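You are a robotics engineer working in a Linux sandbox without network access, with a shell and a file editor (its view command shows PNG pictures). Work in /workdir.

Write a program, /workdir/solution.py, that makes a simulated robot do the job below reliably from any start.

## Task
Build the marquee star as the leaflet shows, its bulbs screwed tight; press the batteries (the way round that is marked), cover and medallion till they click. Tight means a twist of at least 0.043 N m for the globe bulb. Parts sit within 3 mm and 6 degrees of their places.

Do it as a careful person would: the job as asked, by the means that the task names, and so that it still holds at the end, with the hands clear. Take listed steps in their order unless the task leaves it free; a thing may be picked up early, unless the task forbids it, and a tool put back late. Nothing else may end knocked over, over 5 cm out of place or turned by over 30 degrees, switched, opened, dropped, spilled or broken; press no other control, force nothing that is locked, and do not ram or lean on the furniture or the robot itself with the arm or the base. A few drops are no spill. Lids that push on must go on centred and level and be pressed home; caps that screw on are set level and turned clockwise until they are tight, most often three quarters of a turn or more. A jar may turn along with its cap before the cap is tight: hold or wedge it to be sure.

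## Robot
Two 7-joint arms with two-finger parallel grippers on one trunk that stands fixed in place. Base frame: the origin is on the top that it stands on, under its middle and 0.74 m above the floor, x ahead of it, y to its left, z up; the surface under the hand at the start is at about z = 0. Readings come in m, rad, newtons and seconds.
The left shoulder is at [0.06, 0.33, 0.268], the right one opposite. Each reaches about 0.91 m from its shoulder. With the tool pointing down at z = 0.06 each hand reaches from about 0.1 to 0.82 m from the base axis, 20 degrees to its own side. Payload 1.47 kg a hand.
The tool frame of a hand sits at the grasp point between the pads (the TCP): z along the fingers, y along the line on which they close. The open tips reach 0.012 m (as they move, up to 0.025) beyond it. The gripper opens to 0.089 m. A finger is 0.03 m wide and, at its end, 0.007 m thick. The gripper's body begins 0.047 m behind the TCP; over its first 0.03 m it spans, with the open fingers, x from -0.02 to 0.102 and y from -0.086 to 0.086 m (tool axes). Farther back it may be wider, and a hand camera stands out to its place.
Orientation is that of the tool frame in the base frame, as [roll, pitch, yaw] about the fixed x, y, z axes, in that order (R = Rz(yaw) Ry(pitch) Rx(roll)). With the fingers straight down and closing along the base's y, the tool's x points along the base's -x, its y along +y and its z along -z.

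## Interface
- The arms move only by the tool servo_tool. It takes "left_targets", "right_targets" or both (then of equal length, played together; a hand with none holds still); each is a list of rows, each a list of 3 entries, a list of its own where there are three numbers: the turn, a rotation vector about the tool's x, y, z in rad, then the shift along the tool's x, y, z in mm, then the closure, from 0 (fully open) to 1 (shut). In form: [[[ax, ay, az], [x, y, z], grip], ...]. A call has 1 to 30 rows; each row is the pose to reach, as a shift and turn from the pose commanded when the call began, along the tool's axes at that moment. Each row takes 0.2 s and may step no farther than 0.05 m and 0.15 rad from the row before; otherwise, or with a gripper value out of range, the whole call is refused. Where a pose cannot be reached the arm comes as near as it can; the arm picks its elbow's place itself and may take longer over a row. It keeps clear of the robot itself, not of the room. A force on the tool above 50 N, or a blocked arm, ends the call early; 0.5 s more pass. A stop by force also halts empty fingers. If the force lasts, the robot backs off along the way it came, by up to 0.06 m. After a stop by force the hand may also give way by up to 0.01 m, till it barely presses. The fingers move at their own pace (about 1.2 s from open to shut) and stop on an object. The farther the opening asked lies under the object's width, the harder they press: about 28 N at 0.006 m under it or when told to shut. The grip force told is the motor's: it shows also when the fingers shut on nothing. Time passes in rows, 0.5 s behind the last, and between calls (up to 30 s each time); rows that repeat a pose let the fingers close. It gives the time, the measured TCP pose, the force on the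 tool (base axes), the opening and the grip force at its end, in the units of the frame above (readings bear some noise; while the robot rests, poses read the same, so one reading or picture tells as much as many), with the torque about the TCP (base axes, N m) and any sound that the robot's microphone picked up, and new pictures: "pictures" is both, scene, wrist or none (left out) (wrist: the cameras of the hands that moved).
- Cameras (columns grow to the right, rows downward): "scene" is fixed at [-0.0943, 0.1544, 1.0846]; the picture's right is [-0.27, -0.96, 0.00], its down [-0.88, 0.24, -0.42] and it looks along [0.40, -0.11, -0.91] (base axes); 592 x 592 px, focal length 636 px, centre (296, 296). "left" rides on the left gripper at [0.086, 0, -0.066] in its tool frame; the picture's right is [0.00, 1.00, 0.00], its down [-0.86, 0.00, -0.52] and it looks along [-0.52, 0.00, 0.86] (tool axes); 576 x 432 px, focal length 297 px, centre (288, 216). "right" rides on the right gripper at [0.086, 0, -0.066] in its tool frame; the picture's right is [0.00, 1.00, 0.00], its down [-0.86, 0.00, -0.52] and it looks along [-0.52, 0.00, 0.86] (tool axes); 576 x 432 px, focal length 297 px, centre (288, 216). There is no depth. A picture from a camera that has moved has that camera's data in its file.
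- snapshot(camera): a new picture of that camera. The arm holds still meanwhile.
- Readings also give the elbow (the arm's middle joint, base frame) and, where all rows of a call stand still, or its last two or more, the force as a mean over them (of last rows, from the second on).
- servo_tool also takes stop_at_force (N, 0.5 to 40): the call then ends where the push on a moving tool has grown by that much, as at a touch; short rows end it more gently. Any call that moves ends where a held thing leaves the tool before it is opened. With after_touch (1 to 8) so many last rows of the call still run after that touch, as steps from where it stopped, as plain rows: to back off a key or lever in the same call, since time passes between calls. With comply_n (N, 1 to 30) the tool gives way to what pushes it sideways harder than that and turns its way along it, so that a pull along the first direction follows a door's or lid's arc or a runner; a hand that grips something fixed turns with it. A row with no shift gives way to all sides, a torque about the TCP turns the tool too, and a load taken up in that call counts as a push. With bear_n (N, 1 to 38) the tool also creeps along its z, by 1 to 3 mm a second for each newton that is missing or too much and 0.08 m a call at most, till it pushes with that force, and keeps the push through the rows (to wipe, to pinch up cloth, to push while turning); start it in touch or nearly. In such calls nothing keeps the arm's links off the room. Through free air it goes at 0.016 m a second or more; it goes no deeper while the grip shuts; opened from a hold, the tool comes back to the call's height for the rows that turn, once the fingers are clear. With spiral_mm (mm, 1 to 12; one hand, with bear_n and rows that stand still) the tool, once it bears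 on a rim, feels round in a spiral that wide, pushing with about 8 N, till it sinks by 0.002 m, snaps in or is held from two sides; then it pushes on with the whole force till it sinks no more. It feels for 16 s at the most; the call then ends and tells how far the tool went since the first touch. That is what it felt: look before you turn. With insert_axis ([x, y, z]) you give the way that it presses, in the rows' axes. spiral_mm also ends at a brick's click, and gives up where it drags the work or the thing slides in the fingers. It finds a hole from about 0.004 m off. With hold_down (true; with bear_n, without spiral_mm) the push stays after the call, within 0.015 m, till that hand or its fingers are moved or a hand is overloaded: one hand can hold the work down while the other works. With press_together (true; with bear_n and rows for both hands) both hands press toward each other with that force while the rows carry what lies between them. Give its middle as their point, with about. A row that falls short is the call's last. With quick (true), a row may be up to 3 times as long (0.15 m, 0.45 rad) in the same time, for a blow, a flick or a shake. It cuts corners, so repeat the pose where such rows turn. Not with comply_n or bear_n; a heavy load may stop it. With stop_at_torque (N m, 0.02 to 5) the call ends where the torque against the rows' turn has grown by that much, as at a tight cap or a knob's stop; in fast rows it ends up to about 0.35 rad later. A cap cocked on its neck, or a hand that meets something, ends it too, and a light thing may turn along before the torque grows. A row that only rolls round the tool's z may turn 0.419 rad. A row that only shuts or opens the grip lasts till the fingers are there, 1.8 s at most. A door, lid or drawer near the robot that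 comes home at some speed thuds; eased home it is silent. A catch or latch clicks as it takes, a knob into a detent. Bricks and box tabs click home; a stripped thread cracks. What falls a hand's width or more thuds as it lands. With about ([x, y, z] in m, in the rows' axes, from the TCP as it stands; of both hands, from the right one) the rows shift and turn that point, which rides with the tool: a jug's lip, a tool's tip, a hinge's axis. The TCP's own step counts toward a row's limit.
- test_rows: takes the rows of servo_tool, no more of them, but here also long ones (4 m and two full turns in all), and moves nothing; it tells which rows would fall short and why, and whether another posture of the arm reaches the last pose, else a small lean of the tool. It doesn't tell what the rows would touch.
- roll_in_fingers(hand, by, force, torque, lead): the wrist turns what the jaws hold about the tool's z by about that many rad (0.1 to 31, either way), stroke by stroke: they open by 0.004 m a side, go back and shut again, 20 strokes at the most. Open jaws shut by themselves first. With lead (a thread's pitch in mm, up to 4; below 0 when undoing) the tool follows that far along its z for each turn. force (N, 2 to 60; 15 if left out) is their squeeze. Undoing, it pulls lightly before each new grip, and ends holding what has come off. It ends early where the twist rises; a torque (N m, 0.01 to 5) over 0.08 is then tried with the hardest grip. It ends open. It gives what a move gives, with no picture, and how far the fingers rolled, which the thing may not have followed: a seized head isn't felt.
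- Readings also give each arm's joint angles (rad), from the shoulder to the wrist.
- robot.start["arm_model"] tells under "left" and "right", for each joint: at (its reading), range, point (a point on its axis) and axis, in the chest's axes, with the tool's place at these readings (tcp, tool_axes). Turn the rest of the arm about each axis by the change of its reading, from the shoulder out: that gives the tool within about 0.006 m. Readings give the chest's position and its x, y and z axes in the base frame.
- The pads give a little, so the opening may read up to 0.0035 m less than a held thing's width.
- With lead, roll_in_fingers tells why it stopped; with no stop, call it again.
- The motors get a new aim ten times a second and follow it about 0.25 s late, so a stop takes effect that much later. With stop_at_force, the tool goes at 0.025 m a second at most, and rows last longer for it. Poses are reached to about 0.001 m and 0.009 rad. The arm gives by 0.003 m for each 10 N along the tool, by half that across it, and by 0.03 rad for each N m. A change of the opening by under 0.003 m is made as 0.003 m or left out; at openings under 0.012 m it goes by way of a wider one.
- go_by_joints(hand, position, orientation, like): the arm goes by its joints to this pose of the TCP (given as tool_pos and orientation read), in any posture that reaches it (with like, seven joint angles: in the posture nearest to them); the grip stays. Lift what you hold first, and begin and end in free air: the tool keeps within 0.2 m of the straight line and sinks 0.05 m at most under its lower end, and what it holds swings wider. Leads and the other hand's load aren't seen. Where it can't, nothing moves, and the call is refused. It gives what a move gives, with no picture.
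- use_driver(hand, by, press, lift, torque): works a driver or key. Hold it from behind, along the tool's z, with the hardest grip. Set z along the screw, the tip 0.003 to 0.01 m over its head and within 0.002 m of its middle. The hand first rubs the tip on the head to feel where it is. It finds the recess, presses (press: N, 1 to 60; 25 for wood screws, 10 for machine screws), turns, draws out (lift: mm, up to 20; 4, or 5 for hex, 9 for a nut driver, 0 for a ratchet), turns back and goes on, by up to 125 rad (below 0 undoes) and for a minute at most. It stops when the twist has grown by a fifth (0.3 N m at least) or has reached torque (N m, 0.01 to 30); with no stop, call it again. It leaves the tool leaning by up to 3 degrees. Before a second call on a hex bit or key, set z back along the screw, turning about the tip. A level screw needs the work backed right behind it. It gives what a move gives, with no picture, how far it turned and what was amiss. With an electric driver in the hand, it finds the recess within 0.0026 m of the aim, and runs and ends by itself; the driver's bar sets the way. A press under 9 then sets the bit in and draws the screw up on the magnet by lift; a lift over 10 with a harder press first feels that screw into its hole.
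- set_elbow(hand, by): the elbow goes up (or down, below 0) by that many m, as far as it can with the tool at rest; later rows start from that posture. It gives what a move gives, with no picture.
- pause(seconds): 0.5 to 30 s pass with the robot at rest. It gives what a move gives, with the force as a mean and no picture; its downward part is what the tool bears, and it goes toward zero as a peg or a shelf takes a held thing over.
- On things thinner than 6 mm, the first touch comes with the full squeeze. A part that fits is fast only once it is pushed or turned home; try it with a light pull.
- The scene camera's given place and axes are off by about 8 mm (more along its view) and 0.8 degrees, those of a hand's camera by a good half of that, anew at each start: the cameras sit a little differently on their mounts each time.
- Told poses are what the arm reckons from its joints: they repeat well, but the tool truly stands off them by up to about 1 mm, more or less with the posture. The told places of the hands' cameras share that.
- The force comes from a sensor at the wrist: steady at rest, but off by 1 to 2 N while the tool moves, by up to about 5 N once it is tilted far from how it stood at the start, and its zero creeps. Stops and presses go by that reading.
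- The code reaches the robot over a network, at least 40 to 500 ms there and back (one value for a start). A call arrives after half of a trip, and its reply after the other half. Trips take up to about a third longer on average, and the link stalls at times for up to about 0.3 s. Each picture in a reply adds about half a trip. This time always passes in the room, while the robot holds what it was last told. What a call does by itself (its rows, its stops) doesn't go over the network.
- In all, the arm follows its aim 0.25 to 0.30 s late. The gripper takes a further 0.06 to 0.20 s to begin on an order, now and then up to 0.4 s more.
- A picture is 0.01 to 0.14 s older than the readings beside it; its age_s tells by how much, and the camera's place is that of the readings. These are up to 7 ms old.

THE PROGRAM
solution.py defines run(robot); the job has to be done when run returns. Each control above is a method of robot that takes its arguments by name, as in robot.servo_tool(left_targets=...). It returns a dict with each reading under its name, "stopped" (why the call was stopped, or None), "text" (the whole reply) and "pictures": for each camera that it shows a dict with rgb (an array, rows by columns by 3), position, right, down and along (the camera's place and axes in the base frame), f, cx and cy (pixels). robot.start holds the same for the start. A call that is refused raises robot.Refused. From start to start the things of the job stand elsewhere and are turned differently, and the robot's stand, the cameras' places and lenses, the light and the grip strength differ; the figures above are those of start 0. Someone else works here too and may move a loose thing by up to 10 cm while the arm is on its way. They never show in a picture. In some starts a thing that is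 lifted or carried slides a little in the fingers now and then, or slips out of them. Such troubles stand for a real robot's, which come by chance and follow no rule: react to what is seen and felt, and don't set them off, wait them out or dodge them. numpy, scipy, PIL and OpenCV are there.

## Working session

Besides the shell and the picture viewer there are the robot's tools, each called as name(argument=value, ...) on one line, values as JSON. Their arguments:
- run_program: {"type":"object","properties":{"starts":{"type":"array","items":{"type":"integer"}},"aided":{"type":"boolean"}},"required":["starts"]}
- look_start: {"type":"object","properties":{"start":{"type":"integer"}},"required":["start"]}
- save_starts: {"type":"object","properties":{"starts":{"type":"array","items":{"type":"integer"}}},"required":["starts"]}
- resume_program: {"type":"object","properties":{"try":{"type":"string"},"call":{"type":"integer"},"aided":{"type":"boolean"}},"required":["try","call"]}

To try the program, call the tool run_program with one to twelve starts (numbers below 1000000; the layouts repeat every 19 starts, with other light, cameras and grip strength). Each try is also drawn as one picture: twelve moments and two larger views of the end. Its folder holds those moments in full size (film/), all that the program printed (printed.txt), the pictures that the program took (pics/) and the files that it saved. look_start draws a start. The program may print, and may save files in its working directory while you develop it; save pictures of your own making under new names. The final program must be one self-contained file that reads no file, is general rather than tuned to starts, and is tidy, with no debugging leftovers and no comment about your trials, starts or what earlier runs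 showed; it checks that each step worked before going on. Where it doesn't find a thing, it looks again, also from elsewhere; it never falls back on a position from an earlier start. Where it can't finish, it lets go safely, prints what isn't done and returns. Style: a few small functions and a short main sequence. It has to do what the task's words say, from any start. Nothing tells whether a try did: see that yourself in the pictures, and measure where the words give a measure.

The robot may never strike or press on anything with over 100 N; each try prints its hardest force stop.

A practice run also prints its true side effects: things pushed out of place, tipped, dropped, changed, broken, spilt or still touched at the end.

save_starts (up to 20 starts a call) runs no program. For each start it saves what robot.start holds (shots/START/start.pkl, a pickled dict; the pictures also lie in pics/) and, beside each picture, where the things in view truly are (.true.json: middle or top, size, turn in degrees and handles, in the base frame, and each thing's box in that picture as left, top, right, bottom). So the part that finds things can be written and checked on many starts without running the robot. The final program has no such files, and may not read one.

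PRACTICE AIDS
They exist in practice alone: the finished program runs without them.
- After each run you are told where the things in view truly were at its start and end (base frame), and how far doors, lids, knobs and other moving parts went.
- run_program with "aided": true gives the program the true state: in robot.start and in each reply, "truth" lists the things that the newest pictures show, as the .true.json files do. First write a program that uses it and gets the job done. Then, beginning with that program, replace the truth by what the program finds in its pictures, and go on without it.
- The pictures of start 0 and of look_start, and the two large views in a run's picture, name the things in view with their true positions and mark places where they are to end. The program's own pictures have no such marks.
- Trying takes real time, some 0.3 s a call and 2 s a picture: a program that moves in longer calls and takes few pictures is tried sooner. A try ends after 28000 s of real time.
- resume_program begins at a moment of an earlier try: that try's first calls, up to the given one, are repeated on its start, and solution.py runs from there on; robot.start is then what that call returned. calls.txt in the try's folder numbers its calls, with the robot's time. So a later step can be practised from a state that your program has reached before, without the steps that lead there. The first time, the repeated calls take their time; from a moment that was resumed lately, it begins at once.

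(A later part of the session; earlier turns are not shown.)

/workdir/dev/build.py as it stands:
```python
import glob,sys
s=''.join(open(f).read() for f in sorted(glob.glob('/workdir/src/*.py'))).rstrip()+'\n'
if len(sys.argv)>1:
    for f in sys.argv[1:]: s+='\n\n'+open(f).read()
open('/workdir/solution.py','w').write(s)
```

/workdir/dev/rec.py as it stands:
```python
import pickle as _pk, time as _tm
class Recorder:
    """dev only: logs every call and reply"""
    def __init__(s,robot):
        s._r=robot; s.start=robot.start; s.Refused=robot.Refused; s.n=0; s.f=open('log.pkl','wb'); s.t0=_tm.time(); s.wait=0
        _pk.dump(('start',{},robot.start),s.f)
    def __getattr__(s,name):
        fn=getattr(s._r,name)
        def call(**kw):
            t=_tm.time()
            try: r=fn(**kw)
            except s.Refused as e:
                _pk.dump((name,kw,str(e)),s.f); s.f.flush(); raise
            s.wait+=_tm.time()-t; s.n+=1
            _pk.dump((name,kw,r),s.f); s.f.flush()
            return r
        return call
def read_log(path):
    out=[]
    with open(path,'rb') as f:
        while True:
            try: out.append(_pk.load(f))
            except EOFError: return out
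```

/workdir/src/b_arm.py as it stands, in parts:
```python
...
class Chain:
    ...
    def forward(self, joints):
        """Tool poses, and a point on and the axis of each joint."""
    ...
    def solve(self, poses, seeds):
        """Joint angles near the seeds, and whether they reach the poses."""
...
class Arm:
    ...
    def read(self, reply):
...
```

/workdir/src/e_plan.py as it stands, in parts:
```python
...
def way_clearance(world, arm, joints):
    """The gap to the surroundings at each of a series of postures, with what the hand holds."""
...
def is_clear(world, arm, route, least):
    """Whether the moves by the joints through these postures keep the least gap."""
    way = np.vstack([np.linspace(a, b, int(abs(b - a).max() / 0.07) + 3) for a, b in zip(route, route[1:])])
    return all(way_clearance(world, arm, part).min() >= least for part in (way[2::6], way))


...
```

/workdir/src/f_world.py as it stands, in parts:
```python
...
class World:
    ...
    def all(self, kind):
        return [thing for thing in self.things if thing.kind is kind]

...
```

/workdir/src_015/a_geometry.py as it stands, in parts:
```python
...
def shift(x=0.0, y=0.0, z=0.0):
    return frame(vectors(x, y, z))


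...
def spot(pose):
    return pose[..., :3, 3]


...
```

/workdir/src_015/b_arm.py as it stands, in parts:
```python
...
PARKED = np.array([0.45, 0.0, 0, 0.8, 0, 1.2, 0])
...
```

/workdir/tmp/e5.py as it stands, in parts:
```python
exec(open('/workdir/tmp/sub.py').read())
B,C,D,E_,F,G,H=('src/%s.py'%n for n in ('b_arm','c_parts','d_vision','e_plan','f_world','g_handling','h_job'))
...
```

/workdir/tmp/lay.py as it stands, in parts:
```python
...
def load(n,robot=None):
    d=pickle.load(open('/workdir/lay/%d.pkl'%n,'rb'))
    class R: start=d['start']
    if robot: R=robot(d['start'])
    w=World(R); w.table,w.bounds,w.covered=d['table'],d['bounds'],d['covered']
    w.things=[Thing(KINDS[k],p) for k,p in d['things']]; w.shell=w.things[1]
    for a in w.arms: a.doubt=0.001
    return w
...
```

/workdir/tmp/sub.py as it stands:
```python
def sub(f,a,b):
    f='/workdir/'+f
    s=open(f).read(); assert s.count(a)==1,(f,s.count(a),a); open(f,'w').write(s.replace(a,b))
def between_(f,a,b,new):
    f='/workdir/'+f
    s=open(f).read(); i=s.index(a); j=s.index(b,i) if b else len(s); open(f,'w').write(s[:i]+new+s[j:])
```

```bash
cd /workdir && cat src/g_handling.py src/h_job.py
```

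```text
# ---------------------------------------------------------------- picking and placing

HOVER = 0.07
LYING = turn(y=1.97)    # a bulb at rest on its globe and its tip


def standing(thing):
    return slant(thing.pose) < 0.45


def grips(thing):
    """Tool poses that grip the thing."""
    kind, stem = thing.kind, thing.pose[:3, 2]
    if kind is BULB:
        depth = shift(z=-kind.tips - fingertip(kind.width))
        if standing(thing):
            return combine(aimed(frame(spot(thing.pose)) @ DOWN, stem), turn(z=around(12)), depth)
        yaws = np.array([0, .26, -.26, .52, -.52, .8, -.8, 1.57, -1.57, 2.35, -2.35, 2.75, -2.75, np.pi])
        tilts = np.array([-.25, 0, .25, .5, .65, .8, .95, 1.1])
        return combine(frame(spot(thing.pose)), turn(z=np.arctan2(-stem[1], -stem[0]) + yaws),
                       shift(z=0.006 * abs(np.sin(tilts))) @ turn(y=tilts), DOWN, depth)
    tilts = np.array([0, .25, -.25, .5, -.5, .7, -.7])
    lean = (shift(z=(0.015 - 0.013 * abs(tilts)) * abs(np.sin(tilts))) @ turn(y=tilts) @ DOWN
            @ shift(x=0.013 * tilts, z=-fingertip(kind.width)))
    yaws = heading(thing.pose) + around({BATTERY: 2, COVER: 4}.get(kind, 12))
    along = (0, 0.007, -0.007, 0.014, -0.014) if kind is BATTERY else 0
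    return combine(frame(spot(thing.pose) + (0, 0, kind.tips)), turn(z=yaws), shift(x=along), lean)


def cramped_grips(thing):
    """Many more grips, a little off centre, shallower or askew, for a thing that has little room round it."""
    poses, middle = np.resize(grips(thing), (1500, 4, 4)), shift(z=fingertip(thing.kind.width) + min(0, thing.kind.tips))
    along, deeper, roll, yaw = (np.random.default_rng(0).uniform(-1, 1, (1500, 4)) * thing.kind.leeway).T
    return poses @ middle @ turn(x=roll, z=yaw) @ shift(x=along, z=deeper) @ inv(middle)


def approach(grip, height=HOVER):
    """The tool pose that much higher than the grip, on the way in to it: midway between straight down and straight ahead."""
    back = height / (1 + np.cos(slant(grip)))
    return shift(z=back) @ grip @ shift(z=-back)


def seat_costs(world, arm, thing, tools):
    return rate(world, arm, tools, thing.kind.width + 0.008, [thing], shift(z=HOVER) @ tools) + 0.6 * slant(tools) ** 2


def best_grip(world, thing, seats, poses, opening):
    """The arm, the one of the grips and the opening that best take the thing to one of the seats; None if none does."""
    if thing.kind is BULB:
        poses = poses[hand_clearance(poses, BULB.width + 0.004, spheres(thing.solid()[2:]), np.zeros((0, 4))) > 0.001]
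    if thing.kind is BULB and slant(seats[0]) < 0.45:      # to find a hole, the camera has to see the stem
        poses = poses[unit(spot(poses @ CAMERA) - spot(thing.pose)) @ thing.pose[:3, 2] > -0.75]
    if thing.kind is COVER and spot(seats)[0, 2] > 0.005:  # in the shell there is room for fingers only at its skirts
        poses = poses[abs(poses[:, :3, 1] @ thing.pose[:3, 1]) > 0.5]
    tools = (seats @ inv(thing.pose))[None] @ poses[:, None]
    least, options = slant(tools).min(1, initial=np.pi), []
    for arm in world.arms:
        costs = rate(world, arm, poses, opening, [thing], approach(poses)) + 0.5 * ~arm.is_at(approach(poses))
        costs += 20 * norm((spot(poses) - spot(thing.pose))[:, :2], axis=1)
        options += [(costs[i] + 0.7 * least[i] + 1.2 * least[i] ** 2, costs[i], arm, i) for i in np.flatnonzero(np.isfinite(costs))]
    found = []
    for bound, cost, arm, index in sorted(options, key=lambda option: option[0])[:150]:
        if len(found) == 8 or any(total < bound + 0.2 for total, _ in found):
            break
        cost += seat_costs(world, arm, thing, tools[index]).min()
        if np.isfinite(cost):
            found.append((cost, (arm, poses[index], opening)))
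    return min(found, key=lambda entry: entry[0])[1] if found else None


def choose(world, thing, seats):
    return (best_grip(world, thing, seats, grips(thing), thing.kind.width + 0.014)
            or best_grip(world, thing, seats, cramped_grips(thing), thing.kind.width + 0.009))


def close_on(world, arm, thing, grip):
    """Goes straight in to the grip and shuts the fingers if the thing is still there; else comes back out."""
    opening, expected = arm.opening, thing.pose
    arm.reach(approach(grip, 0.045))
    blocked = arm.move(grip, pace=0.005, stop_at_force=4)
    if recognise(world, thing, world.look(arm)) and not thing.has_left(expected) and not blocked:
        arm.set_opening(0)
        if abs(arm.width - thing.kind.width) < 0.003:
            hold = inv(arm.pose) @ thing.pose
            arm.load, arm.clicked, world.other(arm).clicked = thing, False, False
            arm.gripped = arm.hold = shift(y=-hold[1, 3]) @ hold
            return True
        arm.set_opening(opening)
    arm.reach(approach(grip))
    return False


def grasp(world, thing, seats):
    """Grips the thing so that it can go on to one of the seats; returns the arm, or None if there is no such grip."""
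    seen = False
    for _ in range(12):
        choice = choose(world, thing, seats)
        if choice is None:
            return None
        arm, grip, opening, expected = *choice, thing.pose
        ready = seen and arm.is_at(approach(grip))
        arm.set_opening(opening)
        if travel(world, arm, approach(grip), grip):
            if ready and close_on(world, arm, thing, grip):
                return arm
            locate(world, arm, thing)
            seen = True
            if ready and not thing.has_left(expected):
                arm.barred.append(grip)
    raise Setback(f"can't get a grip on the {thing.kind.name}")


def lift(arm):
    """Lifts the load clear: straight out of a hole, else back the way that the hand came."""
    start = arm.aim
    arm.reach(shift(z=0.012) @ start, pace=0.004, stop_at_force=8)
    arm.reach(approach(start))


def line_up(world, arm, base, seats):
    """Brings the load just over the best of the seats, which are given in the base's frame; returns that seat.

    The load may hide the base there; then the hand looks at the base from aside once.
    """
    located = False
    for _ in range(6):
        tools = base.pose @ seats @ inv(arm.hold)
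        costs = seat_costs(world, arm, arm.load, tools) + 0.5 * ~arm.is_at(shift(z=HOVER) @ tools)
        seat = seats[travel_to_best(world, arm, tools, costs, HOVER)]
        if not recognise(world, base, world.look(arm)) and not located:
            locate(world, arm, base)
        located, tool = True, base.pose @ seat @ inv(arm.hold)
        if arm.is_at(shift(z=HOVER) @ tool):
            arm.reach(shift(z=HOVER) @ tool)
            arm.reach(shift(z=0.02) @ tool, pace=0.005, stop_at_force=4)
            recognise(world, base, world.look(arm))
            if apart(tool, base.pose @ seat @ inv(arm.hold), 0.06) < 0.006:
                return seat
            arm.reach(shift(z=HOVER) @ tool)
    raise Setback(f"can't line the {arm.load.kind.name} up")


def lower(arm, pose):
    """Lowers the load onto the pose until it touches; returns how high over it that was."""
    tool = pose @ inv(arm.hold) @ inv(arm.pose) @ arm.aim
    if not arm.move(shift(z=0.015) @ tool, pace=0.005, stop_at_force=3):
        arm.move(shift(z=-0.007) @ tool, pace=0.0015, stop_at_force=3)
    arm.check_load()
    arm.load.pose = arm.pose @ arm.hold
    return spot(arm.load.pose)[2] - spot(pose)[2]


def set_in(world, arm, base, seats, slack):
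    """Sets the load into one of the seats; a touch more than the slack over it, or none, means that it has missed.

    After a miss it tries a little to each side, and then looks again.
    """
    for _ in range(4):
        seat = line_up(world, arm, base, seats)
        for offset in (np.zeros(3), *ring(0.0016, 0, 5)[[0, 2, 4, 1, 3]]):
            height = lower(arm, frame(offset) @ base.pose @ seat)
            if -0.0055 < height < slack:
                return seat
            arm.rise(max(0.006, 0.018 - height))
        arm.rise(HOVER - 0.018)
    raise Setback(f"the {arm.load.kind.name} does not go into its place")


def release(arm):
    thing, arm.load = arm.load, None
    if thing.kind is not BULB:
        thing.pose = level(thing.pose, spot(thing.pose)[2])
    arm.set_opening(thing.kind.width + 0.008)
    arm.rise(0.06)


def free_spots(world, thing, rests):
    """Poses on clear parts of the table, near its middle, in which the thing touches it when it is turned so."""
    points, solid = world.on_table(0.03, (0.33, 0), 0.6, 0.07), thing.kind.solid
    others = np.vstack([world.covered, *(other.solid()[:, :3] for other in world.things if other is not thing)])
    room = KDTree(others[:, :2]).query(points[:, :2])[0] - norm(solid[:, :3], axis=1).max()
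    best = np.argsort(0.06 * norm(points - (0.33, 0, 0), axis=1) - np.minimum(room, 0.04))[:6]
    heights = np.maximum(0, (solid[:, 3] - apply(rests, solid[:, :3])[..., 2]).max(-1))
    return combine(frame(points[best]), turn(z=around(8)), shift(z=heights) @ rests)


def set_down(world, arm, spots):
    tools = spots @ inv(arm.hold)
    lower(arm, spots[travel_to_best(world, arm, tools, seat_costs(world, arm, arm.load, tools), HOVER)])
    release(arm)


def shift_one(world, things):
    """Moves one of the things to a better spot; a bulb, if that can be done, with its stem lowered."""
    plans = [(thing, LYING) for thing in things if thing.kind is BULB]
    for thing, rest in plans + [(thing, frame(rotvec=rotvec(thing.pose))) for thing in things if not standing(thing)]:
        spots = free_spots(world, thing, rest)
        arm = grasp(world, thing, spots)
        if arm:
            lift(arm)
            return set_down(world, arm, spots)
    world.forget_barred()
    raise Setback(f"no hand can take the {things[0].kind.name}")


def fetch(world, things, seats):
    """Picks up one of the things for one of the seats; where no arm can do both, by way of a better spot."""
    if not things:
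        raise Setback("a part is missing")
    for attempt in range(5):
        for thing in things:
            arm = grasp(world, thing, seats)
            if arm:
                lift(arm)
                return arm
        if attempt:
            shift_one(world, things)
        else:
            for thing in things:
                inspect(world, thing)
    raise Setback(f"no hand can take the {things[0].kind.name} to its place")


# ---------------------------------------------------------------- the job

ATTEMPTS = 8
GIVE = 0.00015    # how far the tool gives sideways, for each newton
TIGHT = 0.085     # N m; twice the twist that is asked for


def open_seats(shell, kind, turns):
    """The shell's empty seats for a kind of part, each at as many turns as the part may have there."""
    filled = np.array([(9, 9, 9), *map(spot, shell.seats(kind))])
    return combine(SEATS[kind][cdist(spot(SEATS[kind]), filled).min(1) > 0.02], turn(z=around(turns)))


def put_in(world, kind, turns, slack):
    """Lays a loose part into the shell and lets go of it; returns the arm, the part and its seat."""
    seats = open_seats(world.shell, kind, turns)
    arm = fetch(world, world.all(kind), world.shell.pose @ seats)
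    part, seat = arm.load, set_in(world, arm, world.shell, seats, slack)
    release(arm)
    return arm, part, seat


def mount(world, part, seat):
    world.things = [thing for thing in world.things if thing is not part]
    world.shell.mount(part.kind, seat)
    world.forget_barred()


def press_home(world, arm, part, seat, top):
    """Presses with shut fingers on the part's top, ever harder, until it clicks."""
    yaw = heading(arm.aim @ DOWN) - heading(world.shell.pose)
    pokes = frame(spot(seat) + (0, 0, top + fingertip(0))) @ turn(z=(yaw, yaw + np.pi)) @ DOWN
    tools = world.shell.pose @ pokes
    costs = {hand: rate(world, hand, tools, 0, [part], shift(z=0.06) @ tools) + 0.5 * apart(hand.aim, tools, 0.3).clip(0, 1)
             for hand in world.arms}
    arm = min(costs, key=lambda hand: costs[hand].min())
    arm.set_opening(0)
    poke = pokes[travel_to_best(world, arm, tools, costs[arm], 0.06)]
    recognise(world, world.shell, world.look(arm))
    arm.reach(shift(z=0.012) @ world.shell.pose @ poke)
    arm.move(shift(z=-0.008) @ world.shell.pose @ poke, pace=0.0015, stop_at_force=3)
    for force in (10, 16, 22, 28, 34):
        if not world.clicked():
            eased = shift(*GIVE * arm.force[:2]) @ arm.aim
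            arm.play(np.tile(eased, (10, 1, 1)), bear_n=force)
    if world.clicked():
        mount(world, part, seat)
    arm.rise(HOVER)
    if not world.clicked():
        raise Setback(f"the {part.kind.name} did not click")


def fit_battery(world):
    press_home(world, *put_in(world, BATTERY, 1, 0.009), top=0.007)


def fit_cover(world):
    for cover in world.all(COVER):
        inspect(world, cover)
    press_home(world, *put_in(world, COVER, 2, 0.003), top=0.016)


def fit_face(world):
    mount(world, *put_in(world, FACE, 5, 0.003)[1:])


def fit_medallion(world):
    press_home(world, *put_in(world, MEDALLION, 20, 0.0035), top=0.024)


def stand_bulb(world, arm=None):
    """Stands the bulb in the arm's hand, or else a lying one, in the holder, where it can be taken from straight above."""
    if not world.all(HOLDER):
        raise Setback("can't find the holder")
    holder = world.all(HOLDER)[0]
    taken = world.taken(BULB, arm and arm.load)
    stands = combine(STANDS[cdist(spot(holder.pose @ STANDS), taken).min(1) > 0.044], turn(z=around(12)))
    arm = arm or fetch(world, world.all(BULB), holder.pose @ stands)
    set_in(world, arm, holder, stands, 0.003)
    release(arm)


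def free_roll(world, arm, sense):
    """How far the tool can roll on in that sense, up to 2.8 rad."""
    rolls = np.arange(1, 29) * 0.1
    gaps = hand_clearance(arm.aim @ turn(z=sense * rolls), BULB.width + 0.012, world.obstacles(arm), world.bounds)
    blocked = (gaps < min(0.005, 0.8 * gaps[0])) | (abs(arm.joints[6] + arm.chain.roll_sense * sense * rolls) > 2.9)
    return rolls[blocked].min(initial=2.9) - 0.1


def turn_back(world, arm, socket):
    """Takes a new, upright grip on the bulb, as far round as there is room."""
    upright = shift(*spot(socket)[:2], spot(arm.pose)[2]) @ turn(z=heading(arm.pose @ DOWN)) @ DOWN
    arm.set_opening(BULB.width + 0.012)
    arm.aim = arm.pose
    arm.reach(upright)
    arm.play(arm.aim @ turn(z=-free_roll(world, arm, -1) * np.arange(1, 9) / 8))
    arm.set_opening(0)
    if abs(arm.width - BULB.width) > 0.003:
        raise Setback("the bulb is not in its socket")


def screw_tight(world, arm, socket, brisk):
    """Turns the bulb clockwise, briskly by that angle and then bit by bit, until it has sunk in and the twist is high."""
    twists, twist = [arm.twist], 0.0
    for _ in range(200):
        if free_roll(world, arm, 1) < 0.4 or "out of reach" in arm.reply["text"]:
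            turn_back(world, arm, socket)
        start, guard = arm.pose, {"stop_at_torque": 0.1} if brisk > 0.3 else {}
        step = 0.04 if twist > 0.3 * TIGHT and not guard else 0.14
        angles = np.arange(step, max(step + 0.01, min(free_roll(world, arm, 1), brisk) * bool(guard)), step)
        stopped = arm.play(socket @ turn(z=angles) @ inv(socket) @ arm.aim, bear_n=3, **guard)
        brisk = 0 if stopped else brisk - heading(inv(start) @ arm.pose)
        twist = arm.twist - np.median(twists)
        twists.append(arm.twist)
        if twist > TIGHT:
            if spot(arm.pose @ arm.hold)[2] > spot(socket)[2]:
                break
            return
    raise Setback("the bulb does not screw in tight")


def fit_bulb(world):
    shell, seats = world.shell, open_seats(world.shell, BULB, 12)
    begun = [bulb for bulb in world.all(BULB) if norm(spot(shell.pose @ seats) - spot(bulb.pose), axis=1).min() < 0.014]
    arm = grasp(world, begun[0], begun[0].pose[None]) if begun else None
    if not begun:
        if not any(map(standing, world.all(BULB))):
            stand_bulb(world)
        arm = fetch(world, list(filter(standing, world.all(BULB))), shell.pose @ seats)
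        set_in(world, arm, shell, shift(z=0.0035) @ seats, 0.003)
    elif arm is None:
        raise Setback("no hand can take the bulb in the socket")
    bulb, arm.load = arm.load, None
    seat = seats[norm(spot(shell.pose @ seats) - spot(bulb.pose), axis=1).argmin()]
    world.things.remove(bulb)
    screw_tight(world, arm, frame(spot(shell.pose @ seat)) @ DOWN, 0 if begun else 17)
    mount(world, bulb, shift(z=-0.0035) @ seat)
    arm.set_opening(BULB.width + 0.012)
    arm.rise(HOVER)


def put_away(world, arm):
    """Puts the load down: a bulb in the holder, else on a free spot, or at the worst on what is below."""
    kind = arm.load.kind
    with suppress(Setback):
        if kind is BULB:
            stand_bulb(world, arm)
    with suppress(Setback):
        if arm.holds():
            set_down(world, arm, free_spots(world, arm.load, turn(y=(1.97, 2.4)) if kind is BULB else np.eye(4)))
    for _ in range(10):
        if arm.holds() and arm.move(shift(z=-0.05) @ arm.aim, pace=0.003, stop_at_force=3):
            release(arm)


def clear_hands(world):
    """Raises the hands and puts down what they still hold."""
    for arm in world.arms:
        if not arm.holds():
            arm.load = None
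            arm.set_opening(arm.opening or arm.width + 0.012)
        if spot(arm.pose)[2] < 0.16:
            arm.move(shift(z=0.17 - spot(arm.pose)[2]) @ arm.aim, pace=0.005, stop_at_force=10)
        if arm.load:
            put_away(world, arm)


STEPS = {BATTERY: fit_battery, COVER: fit_cover, FACE: fit_face, BULB: fit_bulb, MEDALLION: fit_medallion}


def still_to_do(world):
    return [kind for kind in SEATS for _ in SEATS[kind][len(world.shell.seats(kind)) if world.shell else 0:]]


def run(robot):
    world, stations, failures = World(robot), SURVEY, []
    for arm in world.arms:
        arm.move(shift(z=max(0, 0.36 - spot(arm.pose)[2])) @ arm.pose)
    while still_to_do(world) and failures.count(len(still_to_do(world))) < ATTEMPTS:
        try:
            clear_hands(world)
            survey(world, stations)
            for kind in still_to_do(world):
                STEPS[kind](world)
        except (Setback, robot.Refused) as trouble:
            print("Setback:", trouble)
            stations = SURVEY + SECOND_LOOK
            failures.append(len(still_to_do(world)))
    with suppress(Setback, robot.Refused):
        clear_hands(world)
    print("Not done:", ", ".join(kind.name for kind in still_to_do(world)) or "nothing")
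```

```bash
cd /workdir && cat src/d_vision.py; cat tmp/dry.py tmp/lay.py
```

```text
# ---------------------------------------------------------------- seeing

def ramp(value, off, on):
    return np.clip((value - off) / (on - off), 0, 1)


def balanced(rgb):
    """The picture, scaled so that the green table top has one fixed colour."""
    image = rgb.astype(np.float32) + 4
    pixels = cv2.blur(image, (5, 5))[::4, ::4].reshape(-1, 3)
    green = (pixels[:, 1] > 1.12 * pixels[:, 0]) & (pixels[:, 1] > 1.05 * pixels[:, 2]) & (pixels[:, 1] > 33)
    table = np.median(pixels[green], 0) if green.mean() > 0.01 else np.float32((70, 91, 77))
    return image / table * np.float32((0.77, 1, 0.85))


def colours(image):
    """How light each pixel is, and how well it matches each named colour, from 0 to 1."""
    red, green, blue = cv2.split(cv2.GaussianBlur(image, (0, 0), 0.7))
    u, v, light = np.log(red / green), np.log(blue / green), np.maximum(red, green)
    pale = ramp(u, -0.13, -0.06) * ramp(u, 0.17, 0.12)
    return {"light": light,
            "table": ramp(u, -0.1, -0.17) * ramp(v, 0.05, -0.03) * ramp(v, -0.5, -0.35),
            "white": pale * ramp(v, -0.18, -0.11) * ramp(v, 0.15, 0.08) * ramp(light, 1.0, 1.4),
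            "cream": pale * ramp(v, -0.5, -0.38) * ramp(v, -0.07, -0.14) * ramp(light, 0.7, 1.0),
            "wood": ramp(u, 0.1, 0.16) * ramp(v, -0.62, -0.5) * ramp(v, -0.1, -0.18) * ramp(light, 0.95, 1.25),
            "gold": ramp(u, -0.1, 0.02) * ramp(v, -0.33, -0.5),
            "brass": ramp(v, -0.15, -1.3),
            "warm": ramp(u, -0.02, 0.06) * ramp(v, -0.1, -0.25),
            "dark": ramp(u, -0.15, -0.07) * ramp(v, -0.25, -0.12) * ramp(v, 0.2, 0.1) * ramp(light, 1.2, 0.95),
            "blue": ramp(v, 0.04, 0.13) * ramp(u, 0.4, 0.25) * ramp(light, 1.6, 1.25),
            "red": ramp(u, 0.35, 0.6) * ramp(v, -0.45, -0.25)}


class View:
    """A hand camera's picture, with the pixels that the robot itself or the leaflet covers."""

    def __init__(self, picture, arm):
        axes = np.array([picture["right"], picture["down"], picture["along"]]).T
        self.told = frame(picture["position"], Rotation.from_matrix(axes).as_rotvec())
        self.arm, self.tool = arm, arm.pose
        self.focal, self.centre = picture["f"], np.array([picture["cx"], picture["cy"]]) - 0.5
        self.image = balanced(picture["rgb"])
        self.colours = colours(self.image)
        self.open = np.zeros(self.image.shape[:2], np.uint8)
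        self.open[2:-2, 2:-2] = 1
        fingers = hand_boxes(arm.width)[:4] + arm.doubt * np.array([[-1], [1]])
        for box in corners(fingers):
            self.hide(apply(self.tool, box))

    @property
    def camera(self):
        return self.told @ self.arm.mount

    def pixels(self, local):
        """Where points that are given in the camera's frame lie in the picture."""
        return local[..., :2] / np.maximum(local[..., 2:], 0.005) * self.focal + self.centre

    def hide(self, points):
        outline = cv2.convexHull(self.pixels(apply(inv(self.camera), points)).clip(-9e3, 9e3).astype(np.int32))
        cv2.fillConvexPoly(self.open, outline, 0)

    def hide_spheres(self, balls):
        local = apply(inv(self.camera), balls[:, :3])
        for centre, pixel, radius in zip(local, self.pixels(local), balls[:, 3]):
            if centre[2] > radius + 0.01 and abs(pixel).max() < 2000:
                size = self.focal * radius / centre[2] * (norm(centre) / centre[2]) ** 0.5
                cv2.circle(self.open, (round(pixel[0]), round(pixel[1])), round(size), 0, -1)

    def index(self, pixels):
        height, width = self.open.shape
        return np.clip(pixels[..., 1] + 0.5, 0, height - 1).astype(int), np.clip(pixels[..., 0] + 0.5, 0, width - 1).astype(int)

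    def probe(self, colour, points):
        """The colour's strength at points of the room, and the weight of each: 0 where it can't be seen."""
        local = (points - spot(self.camera)) @ self.camera[:3, :3]
        index = self.index(self.pixels(local))
        return self.colours[colour][index], self.open[index] * (0.2 / np.maximum(local[..., 2], 0.1)) ** 2

    def edges(self, kind, pose, reach):
        """Finds a model's edges (posed in the camera's frame): model points, pixels found and edge normals."""
        found, steps = [], np.arange(-reach - 2, reach + 2.1, 0.5)
        for points, directions, inside in kind.edges(spot(inv(pose))):
            pixels = self.pixels(apply(pose, points))
            along = unit(self.pixels(apply(pose, points + 1e-4 * unit(directions))) - pixels)
            normals = np.c_[-along[:, 1], along[:, 0]]
            strips = (pixels[:, None, None] + normals[:, None, None] * steps[:, None]
                      + along[:, None, None] * np.array([-1, 0, 1])[:, None, None])
            profiles = np.stack([ndimage.map_coordinates(channel, [strips[..., 1], strips[..., 0]], order=1).mean(1)
                                 for channel in cv2.split(self.image)], -1)
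            slopes = -2 * ndimage.gaussian_filter1d(profiles, 1.2, axis=1, order=1)
            strength = norm(slopes, axis=2) / 1.7 if inside is None else slopes @ inside
            rows, peak = np.arange(len(points)), (strength * np.exp(-(steps / reach) ** 2 / 2))[:, 3:-3].argmax(1) + 3
            peak = peak + (strength[rows, peak + 1] > strength[rows, peak]) - (strength[rows, peak - 1] > strength[rows, peak])
            before, top, after = (strength[rows, peak + k] for k in (-1, 0, 1))
            offsets = steps[peak] + 0.25 * np.clip((before - after) / np.minimum(before - 2 * top + after, -1e-6), -1, 1)
            edge = pixels + normals * offsets[:, None]
            shown = (self.open[self.index(pixels)] & self.open[self.index(edge)]) > 0
            edge[(top < 0.035) | (top < before) | (top < after)] = np.nan
            found.append((points[shown], edge[shown], normals[shown]))
        return [np.vstack(part) for part in zip(*found)]


HEIGHTS = np.linspace(-1, 1, 10000)
DIRECTIONS = vectors(*np.sqrt(1 - HEIGHTS ** 2) * [f(2.39996 * np.arange(10000)) for f in (np.cos, np.sin)], HEIGHTS)


def share(views, colour, points):
    """The colour's strength at the points over all views; 0.5 where no view shows them."""
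    strength, weight = np.swapaxes([view.probe(colour, points) for view in views], 0, 1)
    return ((strength * weight).sum(0) + 0.005) / (weight.sum(0) + 0.01)


def likeness(views, probes, poses):
    """How well the pictures match the probes at each pose, from 0 to 1."""
    total = 1.0
    for colour, present, points in probes:
        strength = share(views, colour, apply(poses, points)).mean(-1)
        total = total * (0.05 + 0.95 * (strength if present else 1 - strength))
    return total ** (1 / len(probes))


def nudged(pose, axes, change):
    """The pose after shifts and turns (six numbers) along the given axes, about its own origin."""
    pivot = frame(spot(pose), rotvec(axes))
    return pivot @ frame(change[..., :3], change[..., 3:6]) @ inv(pivot) @ pose


def settle(views, probes, pose, spread, axes=np.eye(4)):
    """Climbs to the nearby pose that matches the probes best; returns it and its likeness."""
    random, spread = np.random.default_rng(0), np.asarray(spread, float)
    middle, width = np.zeros(6), np.ones(6)
    for _ in range(6):
        trials = np.vstack([middle, middle + width * random.normal(size=(300, 6))]) * (spread > 0)
        scores = likeness(views, probes, nudged(pose, axes, trials * spread))
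        best = trials[np.argsort(0.004 * (trials ** 2).sum(1) - scores)[:30]]
        middle, width = best.mean(0), best.std(0) + 0.03
    pose = nudged(pose, axes, middle * spread)
    return pose, likeness(views, probes, pose)


def search(views, kind, places, count=1, taken=()):
    """The best poses of a kind of thing over the places, apart from each other and the taken spots, with their likeness."""
    middle = likeness(views, kind.probes[:1], frame(places))
    poses = combine(frame(places[np.argsort(-middle)[:np.clip((middle > 0.55).sum(), 1, 2500)]]), turn(z=kind.turns))
    scores = np.concatenate([likeness(views, kind.probes, part) for part in np.array_split(poses, len(poses) // 4000 + 1)])
    spread = (kind.step, kind.step, 0, 0, 0, np.diff(kind.turns).max(initial=0) / 2)
    found = []
    while len(found) < count + 2 and scores.max() > 0.3:
        start = poses[scores.argmax()]
        pose, score = settle(views, kind.probes, start, spread)
        if all(norm(spot(pose) - other) > 0.025 for other in (*taken, *(spot(other) for other, _ in found))):
            found.append((pose, score))
        scores[cdist(spot(poses), [spot(start), spot(pose)]).min(1) < 0.02] = 0
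    return sorted(found, key=lambda entry: -entry[1])


def fit_edges(views, kind, posed, spread, reaches):
    """Finds the unknowns for which the model, posed(unknowns) in each camera's frame, lies on the edges.

    Returns them and the share of the edge points in sight that agree.
    """
    spread = np.asarray(spread, float)
    unknowns = np.zeros(len(spread))
    for reach in reaches:
        found = [view.edges(kind, pose, reach) for view, pose in zip(views, posed(unknowns * spread))]

        def misses(values):
            return np.nan_to_num(np.concatenate([((view.pixels(apply(pose, points)) - pixels) * normals).sum(1)
                                                 for view, pose, (points, pixels, normals)
                                                 in zip(views, posed(values * spread), found)]), nan=99)

        miss = misses(unknowns)
        slopes = np.array([misses(unknowns + 0.01 * step) - miss for step in np.eye(len(spread))]).T / 0.01
        step = np.zeros(len(spread))
        for _ in range(5):
            weighted = slopes.T / (1 + ((miss + slopes @ step) / (0.25 * reach)) ** 2) ** 2 / 0.7 ** 2
            step = -np.linalg.solve(weighted @ slopes + np.eye(len(spread)), weighted @ miss + unknowns)
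        unknowns = unknowns + step
    return unknowns * spread, (abs(misses(unknowns)) < 1).sum() / max(len(miss), 25)


def refine(views, kind, pose, spread, axes=np.eye(4), reaches=(7, 5, 3, 2, 2)):
    change, support = fit_edges(views, kind, lambda change: [inv(view.camera) @ nudged(pose, axes, change) for view in views],
                                spread, reaches)
    return nudged(pose, axes, change), support


def pointing(position, direction):
    """A bulb's pose: z along its stem, y level."""
    return frame(position) @ turn(z=np.arctan2(direction[1], direction[0])) @ turn(y=np.arccos(np.clip(direction[2], -1, 1)))


def open_ends(views, pose):
    """Positive if the cover's x runs through its open ends: only a skirt is much darker at its foot than the table."""
    evidence = 0.0
    for side, sign in zip(pose @ turn(z=around(4)), (1, -1, 1, -1)):
        lines = apply(side @ shift(z=(-0.004, 0.0035, 0.01)), grid(0.029, np.linspace(-0.02, 0.02, 21), 0))
        for view in views:
            facing = unit(spot(view.camera) - lines[1, 10]) @ side[:3, 0]
            light, weight = view.probe("light", lines)
            dip = np.log(light[1] ** 2 / light[0] / light[2])
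            evidence += sign * max(0, facing - 0.2) * ((dip + 0.45) * weight.min(0)).mean()
    return evidence


def find_stem(views, pose, directions, bias):
    """The bulb's pose with its stem along the direction in which the pictures best show a brass outline."""
    depths = np.r_[np.tile(np.linspace(0.026, 0.034, 6), 2), [0.035] * 7][:, None]
    angles = np.r_[[-1] * 6, [1] * 6, np.linspace(-0.75, 0.75, 7)][:, None] * np.pi / 2
    axis, total, weights = directions[:, None] * depths, 0.0, 0.01
    for view in views:
        eye = spot(view.camera) - spot(pose)
        sight = unit(eye - axis)
        side = unit(np.cross(directions[:, None], sight))
        outward = np.cos(angles) * np.cross(sight, side) + np.sin(angles) * side
        gap = max(0.001, 1.5 * norm(eye) / view.focal)
        inner, weight = view.probe("brass", spot(pose) + axis + (0.0054 - gap) * outward)
        outer, _ = view.probe("brass", spot(pose) + axis + (0.0054 + gap) * outward)
        shown = beside_globe(axis + 0.0054 * outward, eye)
        total = total + ((np.minimum(inner - outer, 0.5) - 0.05) * weight * shown).mean(1)
        weights += weight.max()
    pose = aimed(pose, directions[np.argmax(total / weights + bias)])
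    return refine(views, BULB, pose, (0.0005, 0.0005, 0.0005, 0.05, 0.05, 0), pose, (6, 4, 3, 2))[0]


# kinematic dry run: planning only
exec(open('/workdir/tmp/lay.py').read())
import traceback
class Fake:
    class Refused(Exception): pass
    def __init__(s,start):
        s.start=start; s.state=dict(start); s.ch={n:Arm(s,n).chain for n in('left','right')}; s.n=0; s.width=None; s.turned=0; s.notes=[]
    def put(s,n,T,q,text=''):
        s.n+=1; s.state=dict(s.state); s.state[n+'_tool_pos']=list(spot(T)); s.state[n+'_orientation']=list(Rotation.from_matrix(T[:3,:3]).as_euler('xyz')); s.state[n+'_joint angles']=list(q); s.state['stopped']=None; s.state['text']=text
        return s.state
    def go_by_joints(s,hand,position,orientation,like): return s.put(hand,frame(position,Rotation.from_euler('xyz',orientation).as_rotvec()),like)
    def test_rows(s,**kw): return {'text':'ok'}
    def servo_tool(s,**kw):
        n='left' if 'left_targets' in kw else 'right'; rows=kw[n+'_targets']
        T0=frame(s.state[n+'_tool_pos'],Rotation.from_euler('xyz',s.state[n+'_orientation']).as_rotvec()); q=np.array([s.state[n+'_joint angles']]); text=''
        T=T0@frame(np.array(rows[-1][1])/1000,rows[-1][0])
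        if kw.get('bear_n')==3: s.turned+=rows[-1][0][2]; T=shift(z=-0.00036*rows[-1][0][2])@T
        q,ok=s.ch[n].solve(T[None],q)
        if not ok[0]: s.notes.append('IK?')
        st=s.put(n,T,q[0]); op=0.0887*(1-rows[-1][2]); st[n+'_gripper_width']=s.width if op<0.001 and s.width else op
        st[n+'_wrist_torque']=[0,0,0.2*(s.turned>19.6)]; st['heard']='snap' if kw.get('bear_n',0)>5 else ''
        return st
def wrap(name,before=None,after=None):
    f=globals()[name]
    def g(*a,**k):
        if before: before(*a,**k)
        r=f(*a,**k)
        if after: after(r,*a,**k)
        return r
    globals()[name]=g
World.look=lambda s,arm:None
def recognise(w,th,v): return True
def lower(arm,pose):
    arm.move(pose@inv(arm.hold)); arm.load.pose=arm.pose@arm.hold; return 0.0
def note(x): W.robot.notes.append(x)
def _co(w,arm,th,g): w.robot.width=th.kind.width; w.robot.turned=0
wrap('close_on',_co,lambda r,w,arm,th,g:note('%s%s%.0f%s'%(th.kind.name[:2].upper(),arm.name[0],np.degrees(slant(g)),'*'*(_op[0]<th.kind.width+.012))))
_op=[0]; wrap('choose',None,lambda r,*a:_op.__setitem__(0,r[2]) if r else None)
def _rel(arm):
    note('>%.0f'%np.degrees(slant(arm.pose))); th=arm.load
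    if th.kind is BULB and not standing(th) and th.pose[2,2]<0: th.pose=pointing(spot(th.pose)*(1,1,0)+(0,0,.0185),unit(np.append(unit(th.pose[:2,2]),-0.23)))
wrap('release',_rel)
_dt=detours
def detours(*a):
    note('DT'); yield from _dt(*a)
wrap('shift_one',lambda *a:note('SHIFT')); wrap('turn_back',lambda *a:note('.'))
def _nt(r,w,arm,pose,working):
    if r: return
    c,q=postures(w,arm,working[None]); q2,ok=arm.chain.solve(pose[None],q)
    x=''
    if np.isfinite(c[0]) and ok[0]:
        best=[0]
        x='%s->%s ends %s best %.1f'%(arm.joints,q2[0],way_clearance(w,arm,np.array([arm.joints,q2[0]]))*1000,best[0]*1000)
    note('NT(%s %s %s)'%(arm.name[0],(spot(pose)*1000).round(),x) if VERB else 'NT')
VERB='-v' in sys.argv
if VERB: sys.argv.remove('-v')
wrap('travel',None,_nt)
wrap('mount',None,lambda r,*a:note('|'))
def survey(w,st): pass
def jiggle(w,rng):
    for th in w.things[2:]:
        if th.kind in (HOLDER,REST,BATTERY) or standing(th) or rng.random()<0.4: continue
        for _ in range(50):
            a=rng.uniform(0,6.28); P=shift(*rng.uniform(.03,.1)*np.array([np.cos(a),np.sin(a)]))@th.pose
            if th.kind is BULB: P=pointing(spot(P),apply(turn(z=rng.uniform(0,6.28)),P[None,:3,2])[0])
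            S=Thing(th.kind,P).solid(); O=np.vstack([POST,*(a.pedestal for a in w.arms),*(o.solid() for o in w.things if o is not th)]); O=O[O[:,2]<0.11]
            if (cdist(S[:,:2],O[:,:2])-S[:,3:]-O[:,3]).min()>0.007 and (S[:,:2]@w.table[:,:2].T+w.table[:,2]).max()<-0.02: th.pose=P; break
for arg in sys.argv[1:]:
    n,_,seed=arg.partition(':'); t=time.process_time(); W=w=load(int(n),Fake)
    if seed: jiggle(w,np.random.default_rng(int(seed)))
    try:
        for arm in w.arms: arm.move(shift(z=max(0,0.36-spot(arm.pose)[2]))@arm.pose)
        for kind in still_to_do(w): STEPS[kind](w)
        res='OK'
    except Setback as e: res='FAIL %s %s'%(e,[(t.kind.name,show(t.pose).round().tolist()) for t in w.all(kind)]); pickle.dump(([(t.kind.name,t.pose) for t in w.things],w.shell.parts and [(k.name,p) for k,p in w.shell.parts]),open('/workdir/tmp/fail_%s.pkl'%arg.replace(':','_'),'wb'))
    except Exception: res='CRASH '+traceback.format_exc()
    import re
    print(arg,res,'%.0fs'%(time.process_time()-t),w.robot.n,re.sub(r'(\. )+',lambda m:'.%d '%(len(m[0])//2),' '.join(w.robot.notes)+' '),flush=True)
exec(open('/workdir/dev/lib.py').read())
KINDS={k.name:k for k in (LEAFLET,SHELL,FACE,HOLDER,REST,BATTERY,COVER,MEDALLION,BULB)}
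def load(n,robot=None):
    d=pickle.load(open('/workdir/lay/%d.pkl'%n,'rb'))
    class R: start=d['start']
    if robot: R=robot(d['start'])
    w=World(R); w.table,w.bounds,w.covered=d['table'],d['bounds'],d['covered']
    w.things=[Thing(KINDS[k],p) for k,p in d['things']]; w.shell=w.things[1]
    for a in w.arms: a.doubt=0.001
    return w
def plan_view(w,centre,half=0.16,size=480,hands=()):
    im=np.full((size,size,3),255,np.uint8); sc=size/2/half
    px=lambda p:(int(size/2-(p[1]-centre[1])*sc),int(size/2-(p[0]-centre[0])*sc))
    for b in np.vstack([POST[POST[:,2]<.2],*(a.pedestal for a in w.arms)]): cv2.circle(im,px(b),max(1,int(b[3]*sc)),(200,200,200),1)
    for t in w.things:
        for b in t.solid():
            if b[2]<0.12: cv2.circle(im,px(b),max(1,int(b[3]*sc)),(0,0,255) if t.kind is BULB else (120,60,0),1)
    for T,op in hands:
        for box in corners(hand_boxes(op)):
            cv2.polylines(im,[cv2.convexHull(np.array([px(p) for p in apply(T,box)]))],True,(0,160,0),1)
    return im
```

```bash
cd /workdir && export OMP_NUM_THREADS=1 OPENBLAS_NUM_THREADS=1 && cat > tmp/l3.py <<'EOF'
exec(open('/workdir/tmp/lay.py').read())
for n in range(16):
    w=load(n)
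    out=[]
    for arm in w.arms:
        up=arm.chain.solve((shift(z=max(0,0.36-spot(arm.pose)[2]))@arm.pose)[None],arm.joints[None])[0][0]
        out.append((way_clearance(w,arm,np.array([arm.joints,up,PARKED]))*1000).round(0))
    print(n,w.bounds[1].round(3),out, spot(w.arms[0].chain.forward(PARKED[None])[0][0]).round(2),spot(w.arms[1].chain.forward(PARKED[None])[0][0]).round(2))
EOF
python tmp/l3.py
```

```text
0 [1.  0.  0.  0.8] [array([30., 30., 30.]), array([30., 30., 30.])] [0.5 0.1 0.8] [ 0.5 -0.1  0.8]
1 [ 1.  -0.   0.   0.8] [array([30., 30., 30.]), array([30., 30., 30.])] [0.5 0.1 0.8] [ 0.5 -0.1  0.8]
2 [ 1.  -0.   0.   0.8] [array([30., 30., 30.]), array([30., 30., 30.])] [0.5 0.1 0.8] [ 0.5 -0.1  0.8]
3 [-0.  -1.   0.   0.5] [array([30., 30., 30.]), array([-7., -6., 30.])] [0.5 0.1 0.8] [ 0.5 -0.1  0.8]
4 [ 1.  -0.   0.   0.7] [array([30., 30., 30.]), array([30., 30., 30.])] [0.5 0.1 0.8] [ 0.5 -0.1  0.8]
5 [1.  0.  0.  0.7] [array([30., 30., 30.]), array([30., 30., 30.])] [0.5 0.1 0.8] [ 0.5 -0.1  0.8]
6 [1.  0.  0.  0.8] [array([30., 30., 30.]), array([30., 30., 30.])] [0.5 0.1 0.8] [ 0.5 -0.1  0.8]
7 [ 1.  -0.   0.   0.8] [array([30., 30., 30.]), array([30., 30., 30.])] [0.5 0.1 0.8] [ 0.5 -0.1  0.8]
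8 [ 1.  -0.   0.   0.8] [array([30., 30., 30.]), array([30., 30., 30.])] [0.5 0.1 0.8] [ 0.5 -0.1  0.8]
9 [ 1.  -0.   0.   0.8] [array([30., 30., 30.]), array([30., 30., 30.])] [0.5 0.1 0.8] [ 0.5 -0.1  0.8]
10 [ 1.  -0.   0.   0.8] [array([30., 30., 30.]), array([30., 30., 30.])] [0.5 0.1 0.8] [ 0.5 -0.1  0.8]
11 [ 1.  -0.1  0.   0.8] [array([30., 30., 30.]), array([30., 30., 30.])] [0.5 0.1 0.8] [ 0.5 -0.1  0.8]
12 [ 1.  -0.   0.   0.8] [array([30., 30., 30.]), array([30., 30., 30.])] [0.5 0.1 0.8] [ 0.5 -0.1  0.8]
13 [1.  0.  0.  0.7] [array([30., 30., 30.]), array([30., 30., 30.])] [0.5 0.1 0.8] [ 0.5 -0.1  0.8]
14 [1.  0.  0.  0.8] [array([30., 30., 30.]), array([30., 30., 30.])] [0.5 0.1 0.8] [ 0.5 -0.1  0.8]
15 [1.  0.1 0.  0.7] [array([30., 30., 30.]), array([30., 30., 30.])] [0.5 0.1 0.8] [ 0.5 -0.1  0.8]
```

```bash
cd /workdir && export OMP_NUM_THREADS=1 OPENBLAS_NUM_THREADS=1 && python - <<'EOF'
exec(open('tmp/sub.py').read())
sub('src/e_plan.py','''    """Whether the moves by the joints through these postures keep the least gap."""
    way = np.vstack([np.linspace(a, b, int(abs(b - a).max() / 0.07) + 3) for a, b in zip(route, route[1:])])
    return all(way_clearance(world, arm, part).min() >= least for part in (way[2::6], way))
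''','''    """Whether the moves by the joints through these postures keep the least gap, or gain it soon after setting off."""
    way = np.vstack([arm.joints, *(np.linspace(a, b, int(abs(b - a).max() / 0.07) + 3) for a, b in zip(route, route[1:]))])
    for part in (way[::6], way):
        gaps = way_clearance(world, arm, part)
        if (gaps < np.minimum(least, gaps[0] - 0.002 + 0.02 * abs(part - arm.joints).max(1))).any():
            return False
    return True
''')
EOF
(python tmp/dry.py 3 6 7 > tmp/dry_a.txt 2>&1 &) ; python tmp/dry.py 12 14 3:1 > tmp/dry_b.txt 2>&1; sleep 20; cat tmp/dry_a.txt tmp/dry_b.txt
```

```text
3 OK 67s 511 BAl0 >0 | BAl0 >0 | DT COr0 >0 | FAr29 >29 | BUr37 >34 BUr0 .6 | BUl37 >34 BUl0 .6 | BUr29 >35 BUl0 .6 | DT BUr54 >44 BUr0 .6 | SHIFT BUr37 >11 BUl37 >40 BUl0 .6 | MEl0 >0 | 
6 OK 60s 514 BAr0 >0 | BAl0 >0 | DT COr0 >0 | DT FAl0 >0 | BUr46 >29 BUr0 .6 | BUl37 >35 BUr0 .6 | BUr37 >39 BUr0 .6 | DT DT NT DT BUr29 >43 BUr0 .6 | BUr54 >33 BUr0 .6 | MEr0 >0 | 
12 OK 31s 538 BAl40 >40 | BAl0 >0 | COr0 >0 | FAl0 >0 | BUl46 >25 BUr0 .7 | BUl37 >34 BUr0 .7 | BUl46 >36 BUr0 .7 | DT BUr46 DT >33 BUr0 .7 | BUr37 >34 BUr0 .7 | DT MEl14 >14 | 
14 OK 85s 543 BAr0 >0 | BAl0 >0 | COr0 >0 | FAl0 >0 | BUl37 >32 BUr0 .7 | BUr37 >35 BUr0 .7 | BUr29 >40 BUr0 .7 | DT BUr55* DT >39 BUr0 .7 | SHIFT BUr37* >13 BUr46 >34 BUr0 .7 | MEl0 >0 | 
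3:1 OK 89s 519 BAl0 >0 | BAl0 >0 | COr40 >40 | FAr40 >40 | BUr37 >34 BUr0 .6 | BUr37 >34 DT BUl0 .6 | BUr29 >35 BUl0 .6 | DT BUl54 DT DT >22 BUl0 .6 | SHIFT BUr37 >11 BUl37 >40 BUl0 .6 | MEl14 >14 | 
```

```bash
cd /workdir && export OMP_NUM_THREADS=1 OPENBLAS_NUM_THREADS=1 && cat dev/hooks.py && python dev/build.py dev/hooks.py && python -c "import ast;ast.parse(open('solution.py').read())" && python -m pyflakes solution.py 2>&1 | head
```

```text
# dev only: logging
import os as _os, traceback as _tb
_src=open('/workdir/dev/lib.py').read()
exec(open('/workdir/dev/rec.py').read()); exec(_src[_src.index('np.set_print'):]); exec(open('/workdir/dev/replay.py').read())
_log=open('dev.txt','w'); _S={'truth':[],'n':0,'t':0,'pic':0}
def say(*a): print('%3d %4.0f'%(_S['n'],_S['t']),*a,file=_log,flush=True)
_print=print
class Rec2(Recorder):
    def __getattr__(s,name):
        f=Recorder.__getattr__(s,name)
        def call(**kw):
            try: r=f(**kw)
            except s.Refused as e:
                x=''
                if name=='go_by_joints' and 'w' in _S:
                    w=_S['w']; a=w.arms[kw['hand']=='right']; q=np.linspace(a.joints,kw['like'],15); ob=w.obstacles(a); T=a.chain.forward(q)[0]; rb=ob[ob[:,4]>0]*(1,1,1,1,0); th=ob[ob[:,4]==0]; nb=np.array([[0,0,-1,1.]])
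                    x='%s load %s room %.0f %.0f self %.0f %.0f q %s -> %s'%(a.name,bool(a.load),1e3*link_clearance(a,q,th,w.bounds).min(),1e3*hand_clearance(T,a.width,th,w.bounds).min(),1e3*link_clearance(a,q,rb,nb).min(),1e3*hand_clearance(T,a.width,rb,nb).min(),a.joints,np.array(kw['like']))
                say('REFUSED',name,x or str(e)[:300]); raise
            _S['n']=s.n; _S['t']=r.get('time',_S['t'])
            if name=='snapshot': _S['truth']=r.get('truth',[]); _S['pic']=s.n
            elif name=='test_rows':
                if 'short' in r['text']: say('SHORT',r['text'][:160])
            else:
                h=kw.get('hand') or ('left' if 'left_targets' in kw else 'right'); heard=[l for l in r['text'].split('\n') if l.startswith('heard')]
                if r['stopped'] or heard or 'bear_n' in kw and (kw['bear_n']>3 or r[h+'_wrist_torque'][2]>0.07):
                    say('   ',h[0],{k:v for k,v in kw.items() if k.startswith(('stop','bear'))} or name,'z %.1f w %.1f'%(r[h+'_tool_pos'][2]*1000,r[h+'_gripper_width']*1000),'F',*r[h+'_wrist_force'],'Tz',r[h+'_wrist_torque'][2],'q7 %.2f'%r[h+'_joint angles'][6],(r['stopped'] or '').replace('stopped in ','')[:75],*heard)
            return r
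        return call
def _wrap(name,after=None,before=None):
    f=globals()[name]
    def g(*a,**k):
        b=before(*a,**k) if before else None
        try: r=f(*a,**k)
        except Setback as e:
            if not getattr(e,'told',0): e.told=1; say('SETBACK in',name,':',e)
            raise
        if after: after(r,b,*a,**k)
        return r
    globals()[name]=g
_fe=fit_edges
def fit_edges(*a,**k):
    r=_fe(*a,**k); _S['sup']=r[1]; return r
def _pic(tag,view,kind,pose): cv2.imwrite('v%03d_%s.jpg'%(_S['pic'],tag),overlay(view,[(kind,pose)],2))
def _sup(view,kind,pose): return _fe([view],kind,lambda c:[inv(view.camera)@pose],[1],(2,))[1]
def _rec(r,b,w,th,v):
    _pic(th.kind.name,v,th.kind,th.pose); say('  see',th.kind.name,r,'sup %.2f'%_sup(v,th.kind,th.pose),show(th.pose),'moved %.1f'%(1000*apart(b,th.pose)),'err',fmt(err(_S['truth'],th.kind,th.pose)))
_wrap('recognise',_rec,lambda w,th,v:th.pose)
def _mh(r,b,arm,v):
    k=arm.load.kind; _pic('held',v,k,arm.load.pose); d=nudge_of(b,arm.hold)
    say('  hold',k.name,'sup %.2f'%_sup(v,k,arm.load.pose),'change',d,'err',fmt(err(_S['truth'],k,arm.load.pose)))
def nudge_of(a,b): return np.r_[(spot(b)-spot(a))*1000,np.degrees(rotvec(b@inv(a)))]
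_wrap('measure_hold',_mh,lambda arm,v:arm.hold)
_wrap('choose',lambda r,b,w,th,s:say('choose',th.kind.name,show(th.pose)[:3],r and (r[0].name,'tilt %.0f'%np.degrees(slant(r[1]))),'%.1fs'%(_tm.process_time()-b)),lambda *a:_tm.process_time())
_wrap('lower',lambda r,b,arm,pose:say('  lower: over seat %.1f'%(r*1000),'off',nudge_of(pose,arm.load.pose),'aim-pose',b),lambda arm,pose:nudge_of(arm.pose,arm.aim))
_wrap('find_room',None,lambda w,v:_S.update(w=w))
_wrap('close_on',lambda r,b,w,arm,th,g:say('  gripped' if r else '  NO GRIP','w %.1f'%(arm.width*1000)))
_wrap('calibrate',lambda r,b,w,arm:say('calibrated',arm.name,'%.2f'%_S['sup'],show(w.shell.pose)))
_wrap('find_parts',lambda r,b,w,v:say('parts',r,'; '.join(t.kind.name+' '+' '.join('%.0f'%x for x in spot(t.pose)*1000) for t in w.things)))
_wrap('travel',lambda r,b,w,a,p,k:r or say('NO TRAVEL',a.name,show(k),len(a.barred)))
_wrap('mount',lambda r,b,w,p,s:say('MOUNTED',p.kind.name))
for _n in ('survey','clear_hands','shift_one','stand_bulb','inspect','put_away',*(f.__name__ for f in STEPS.values())):
    _wrap(_n,None,lambda *a,_n=_n:say('==',_n))
STEPS={k:globals()[f.__name__] for k,f in STEPS.items()}
_run=run
def run(robot):
    r=Rec2(robot)
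    try: _run(r)
    except Exception: say('CRASH',_tb.format_exc()); _print('CRASH')
    say('END real %.0f cpu %.0f'%(_tm.time()-r.t0,_tm.process_time()))
ATTEMPTS=3
python3.13: No module named pyflakes
```

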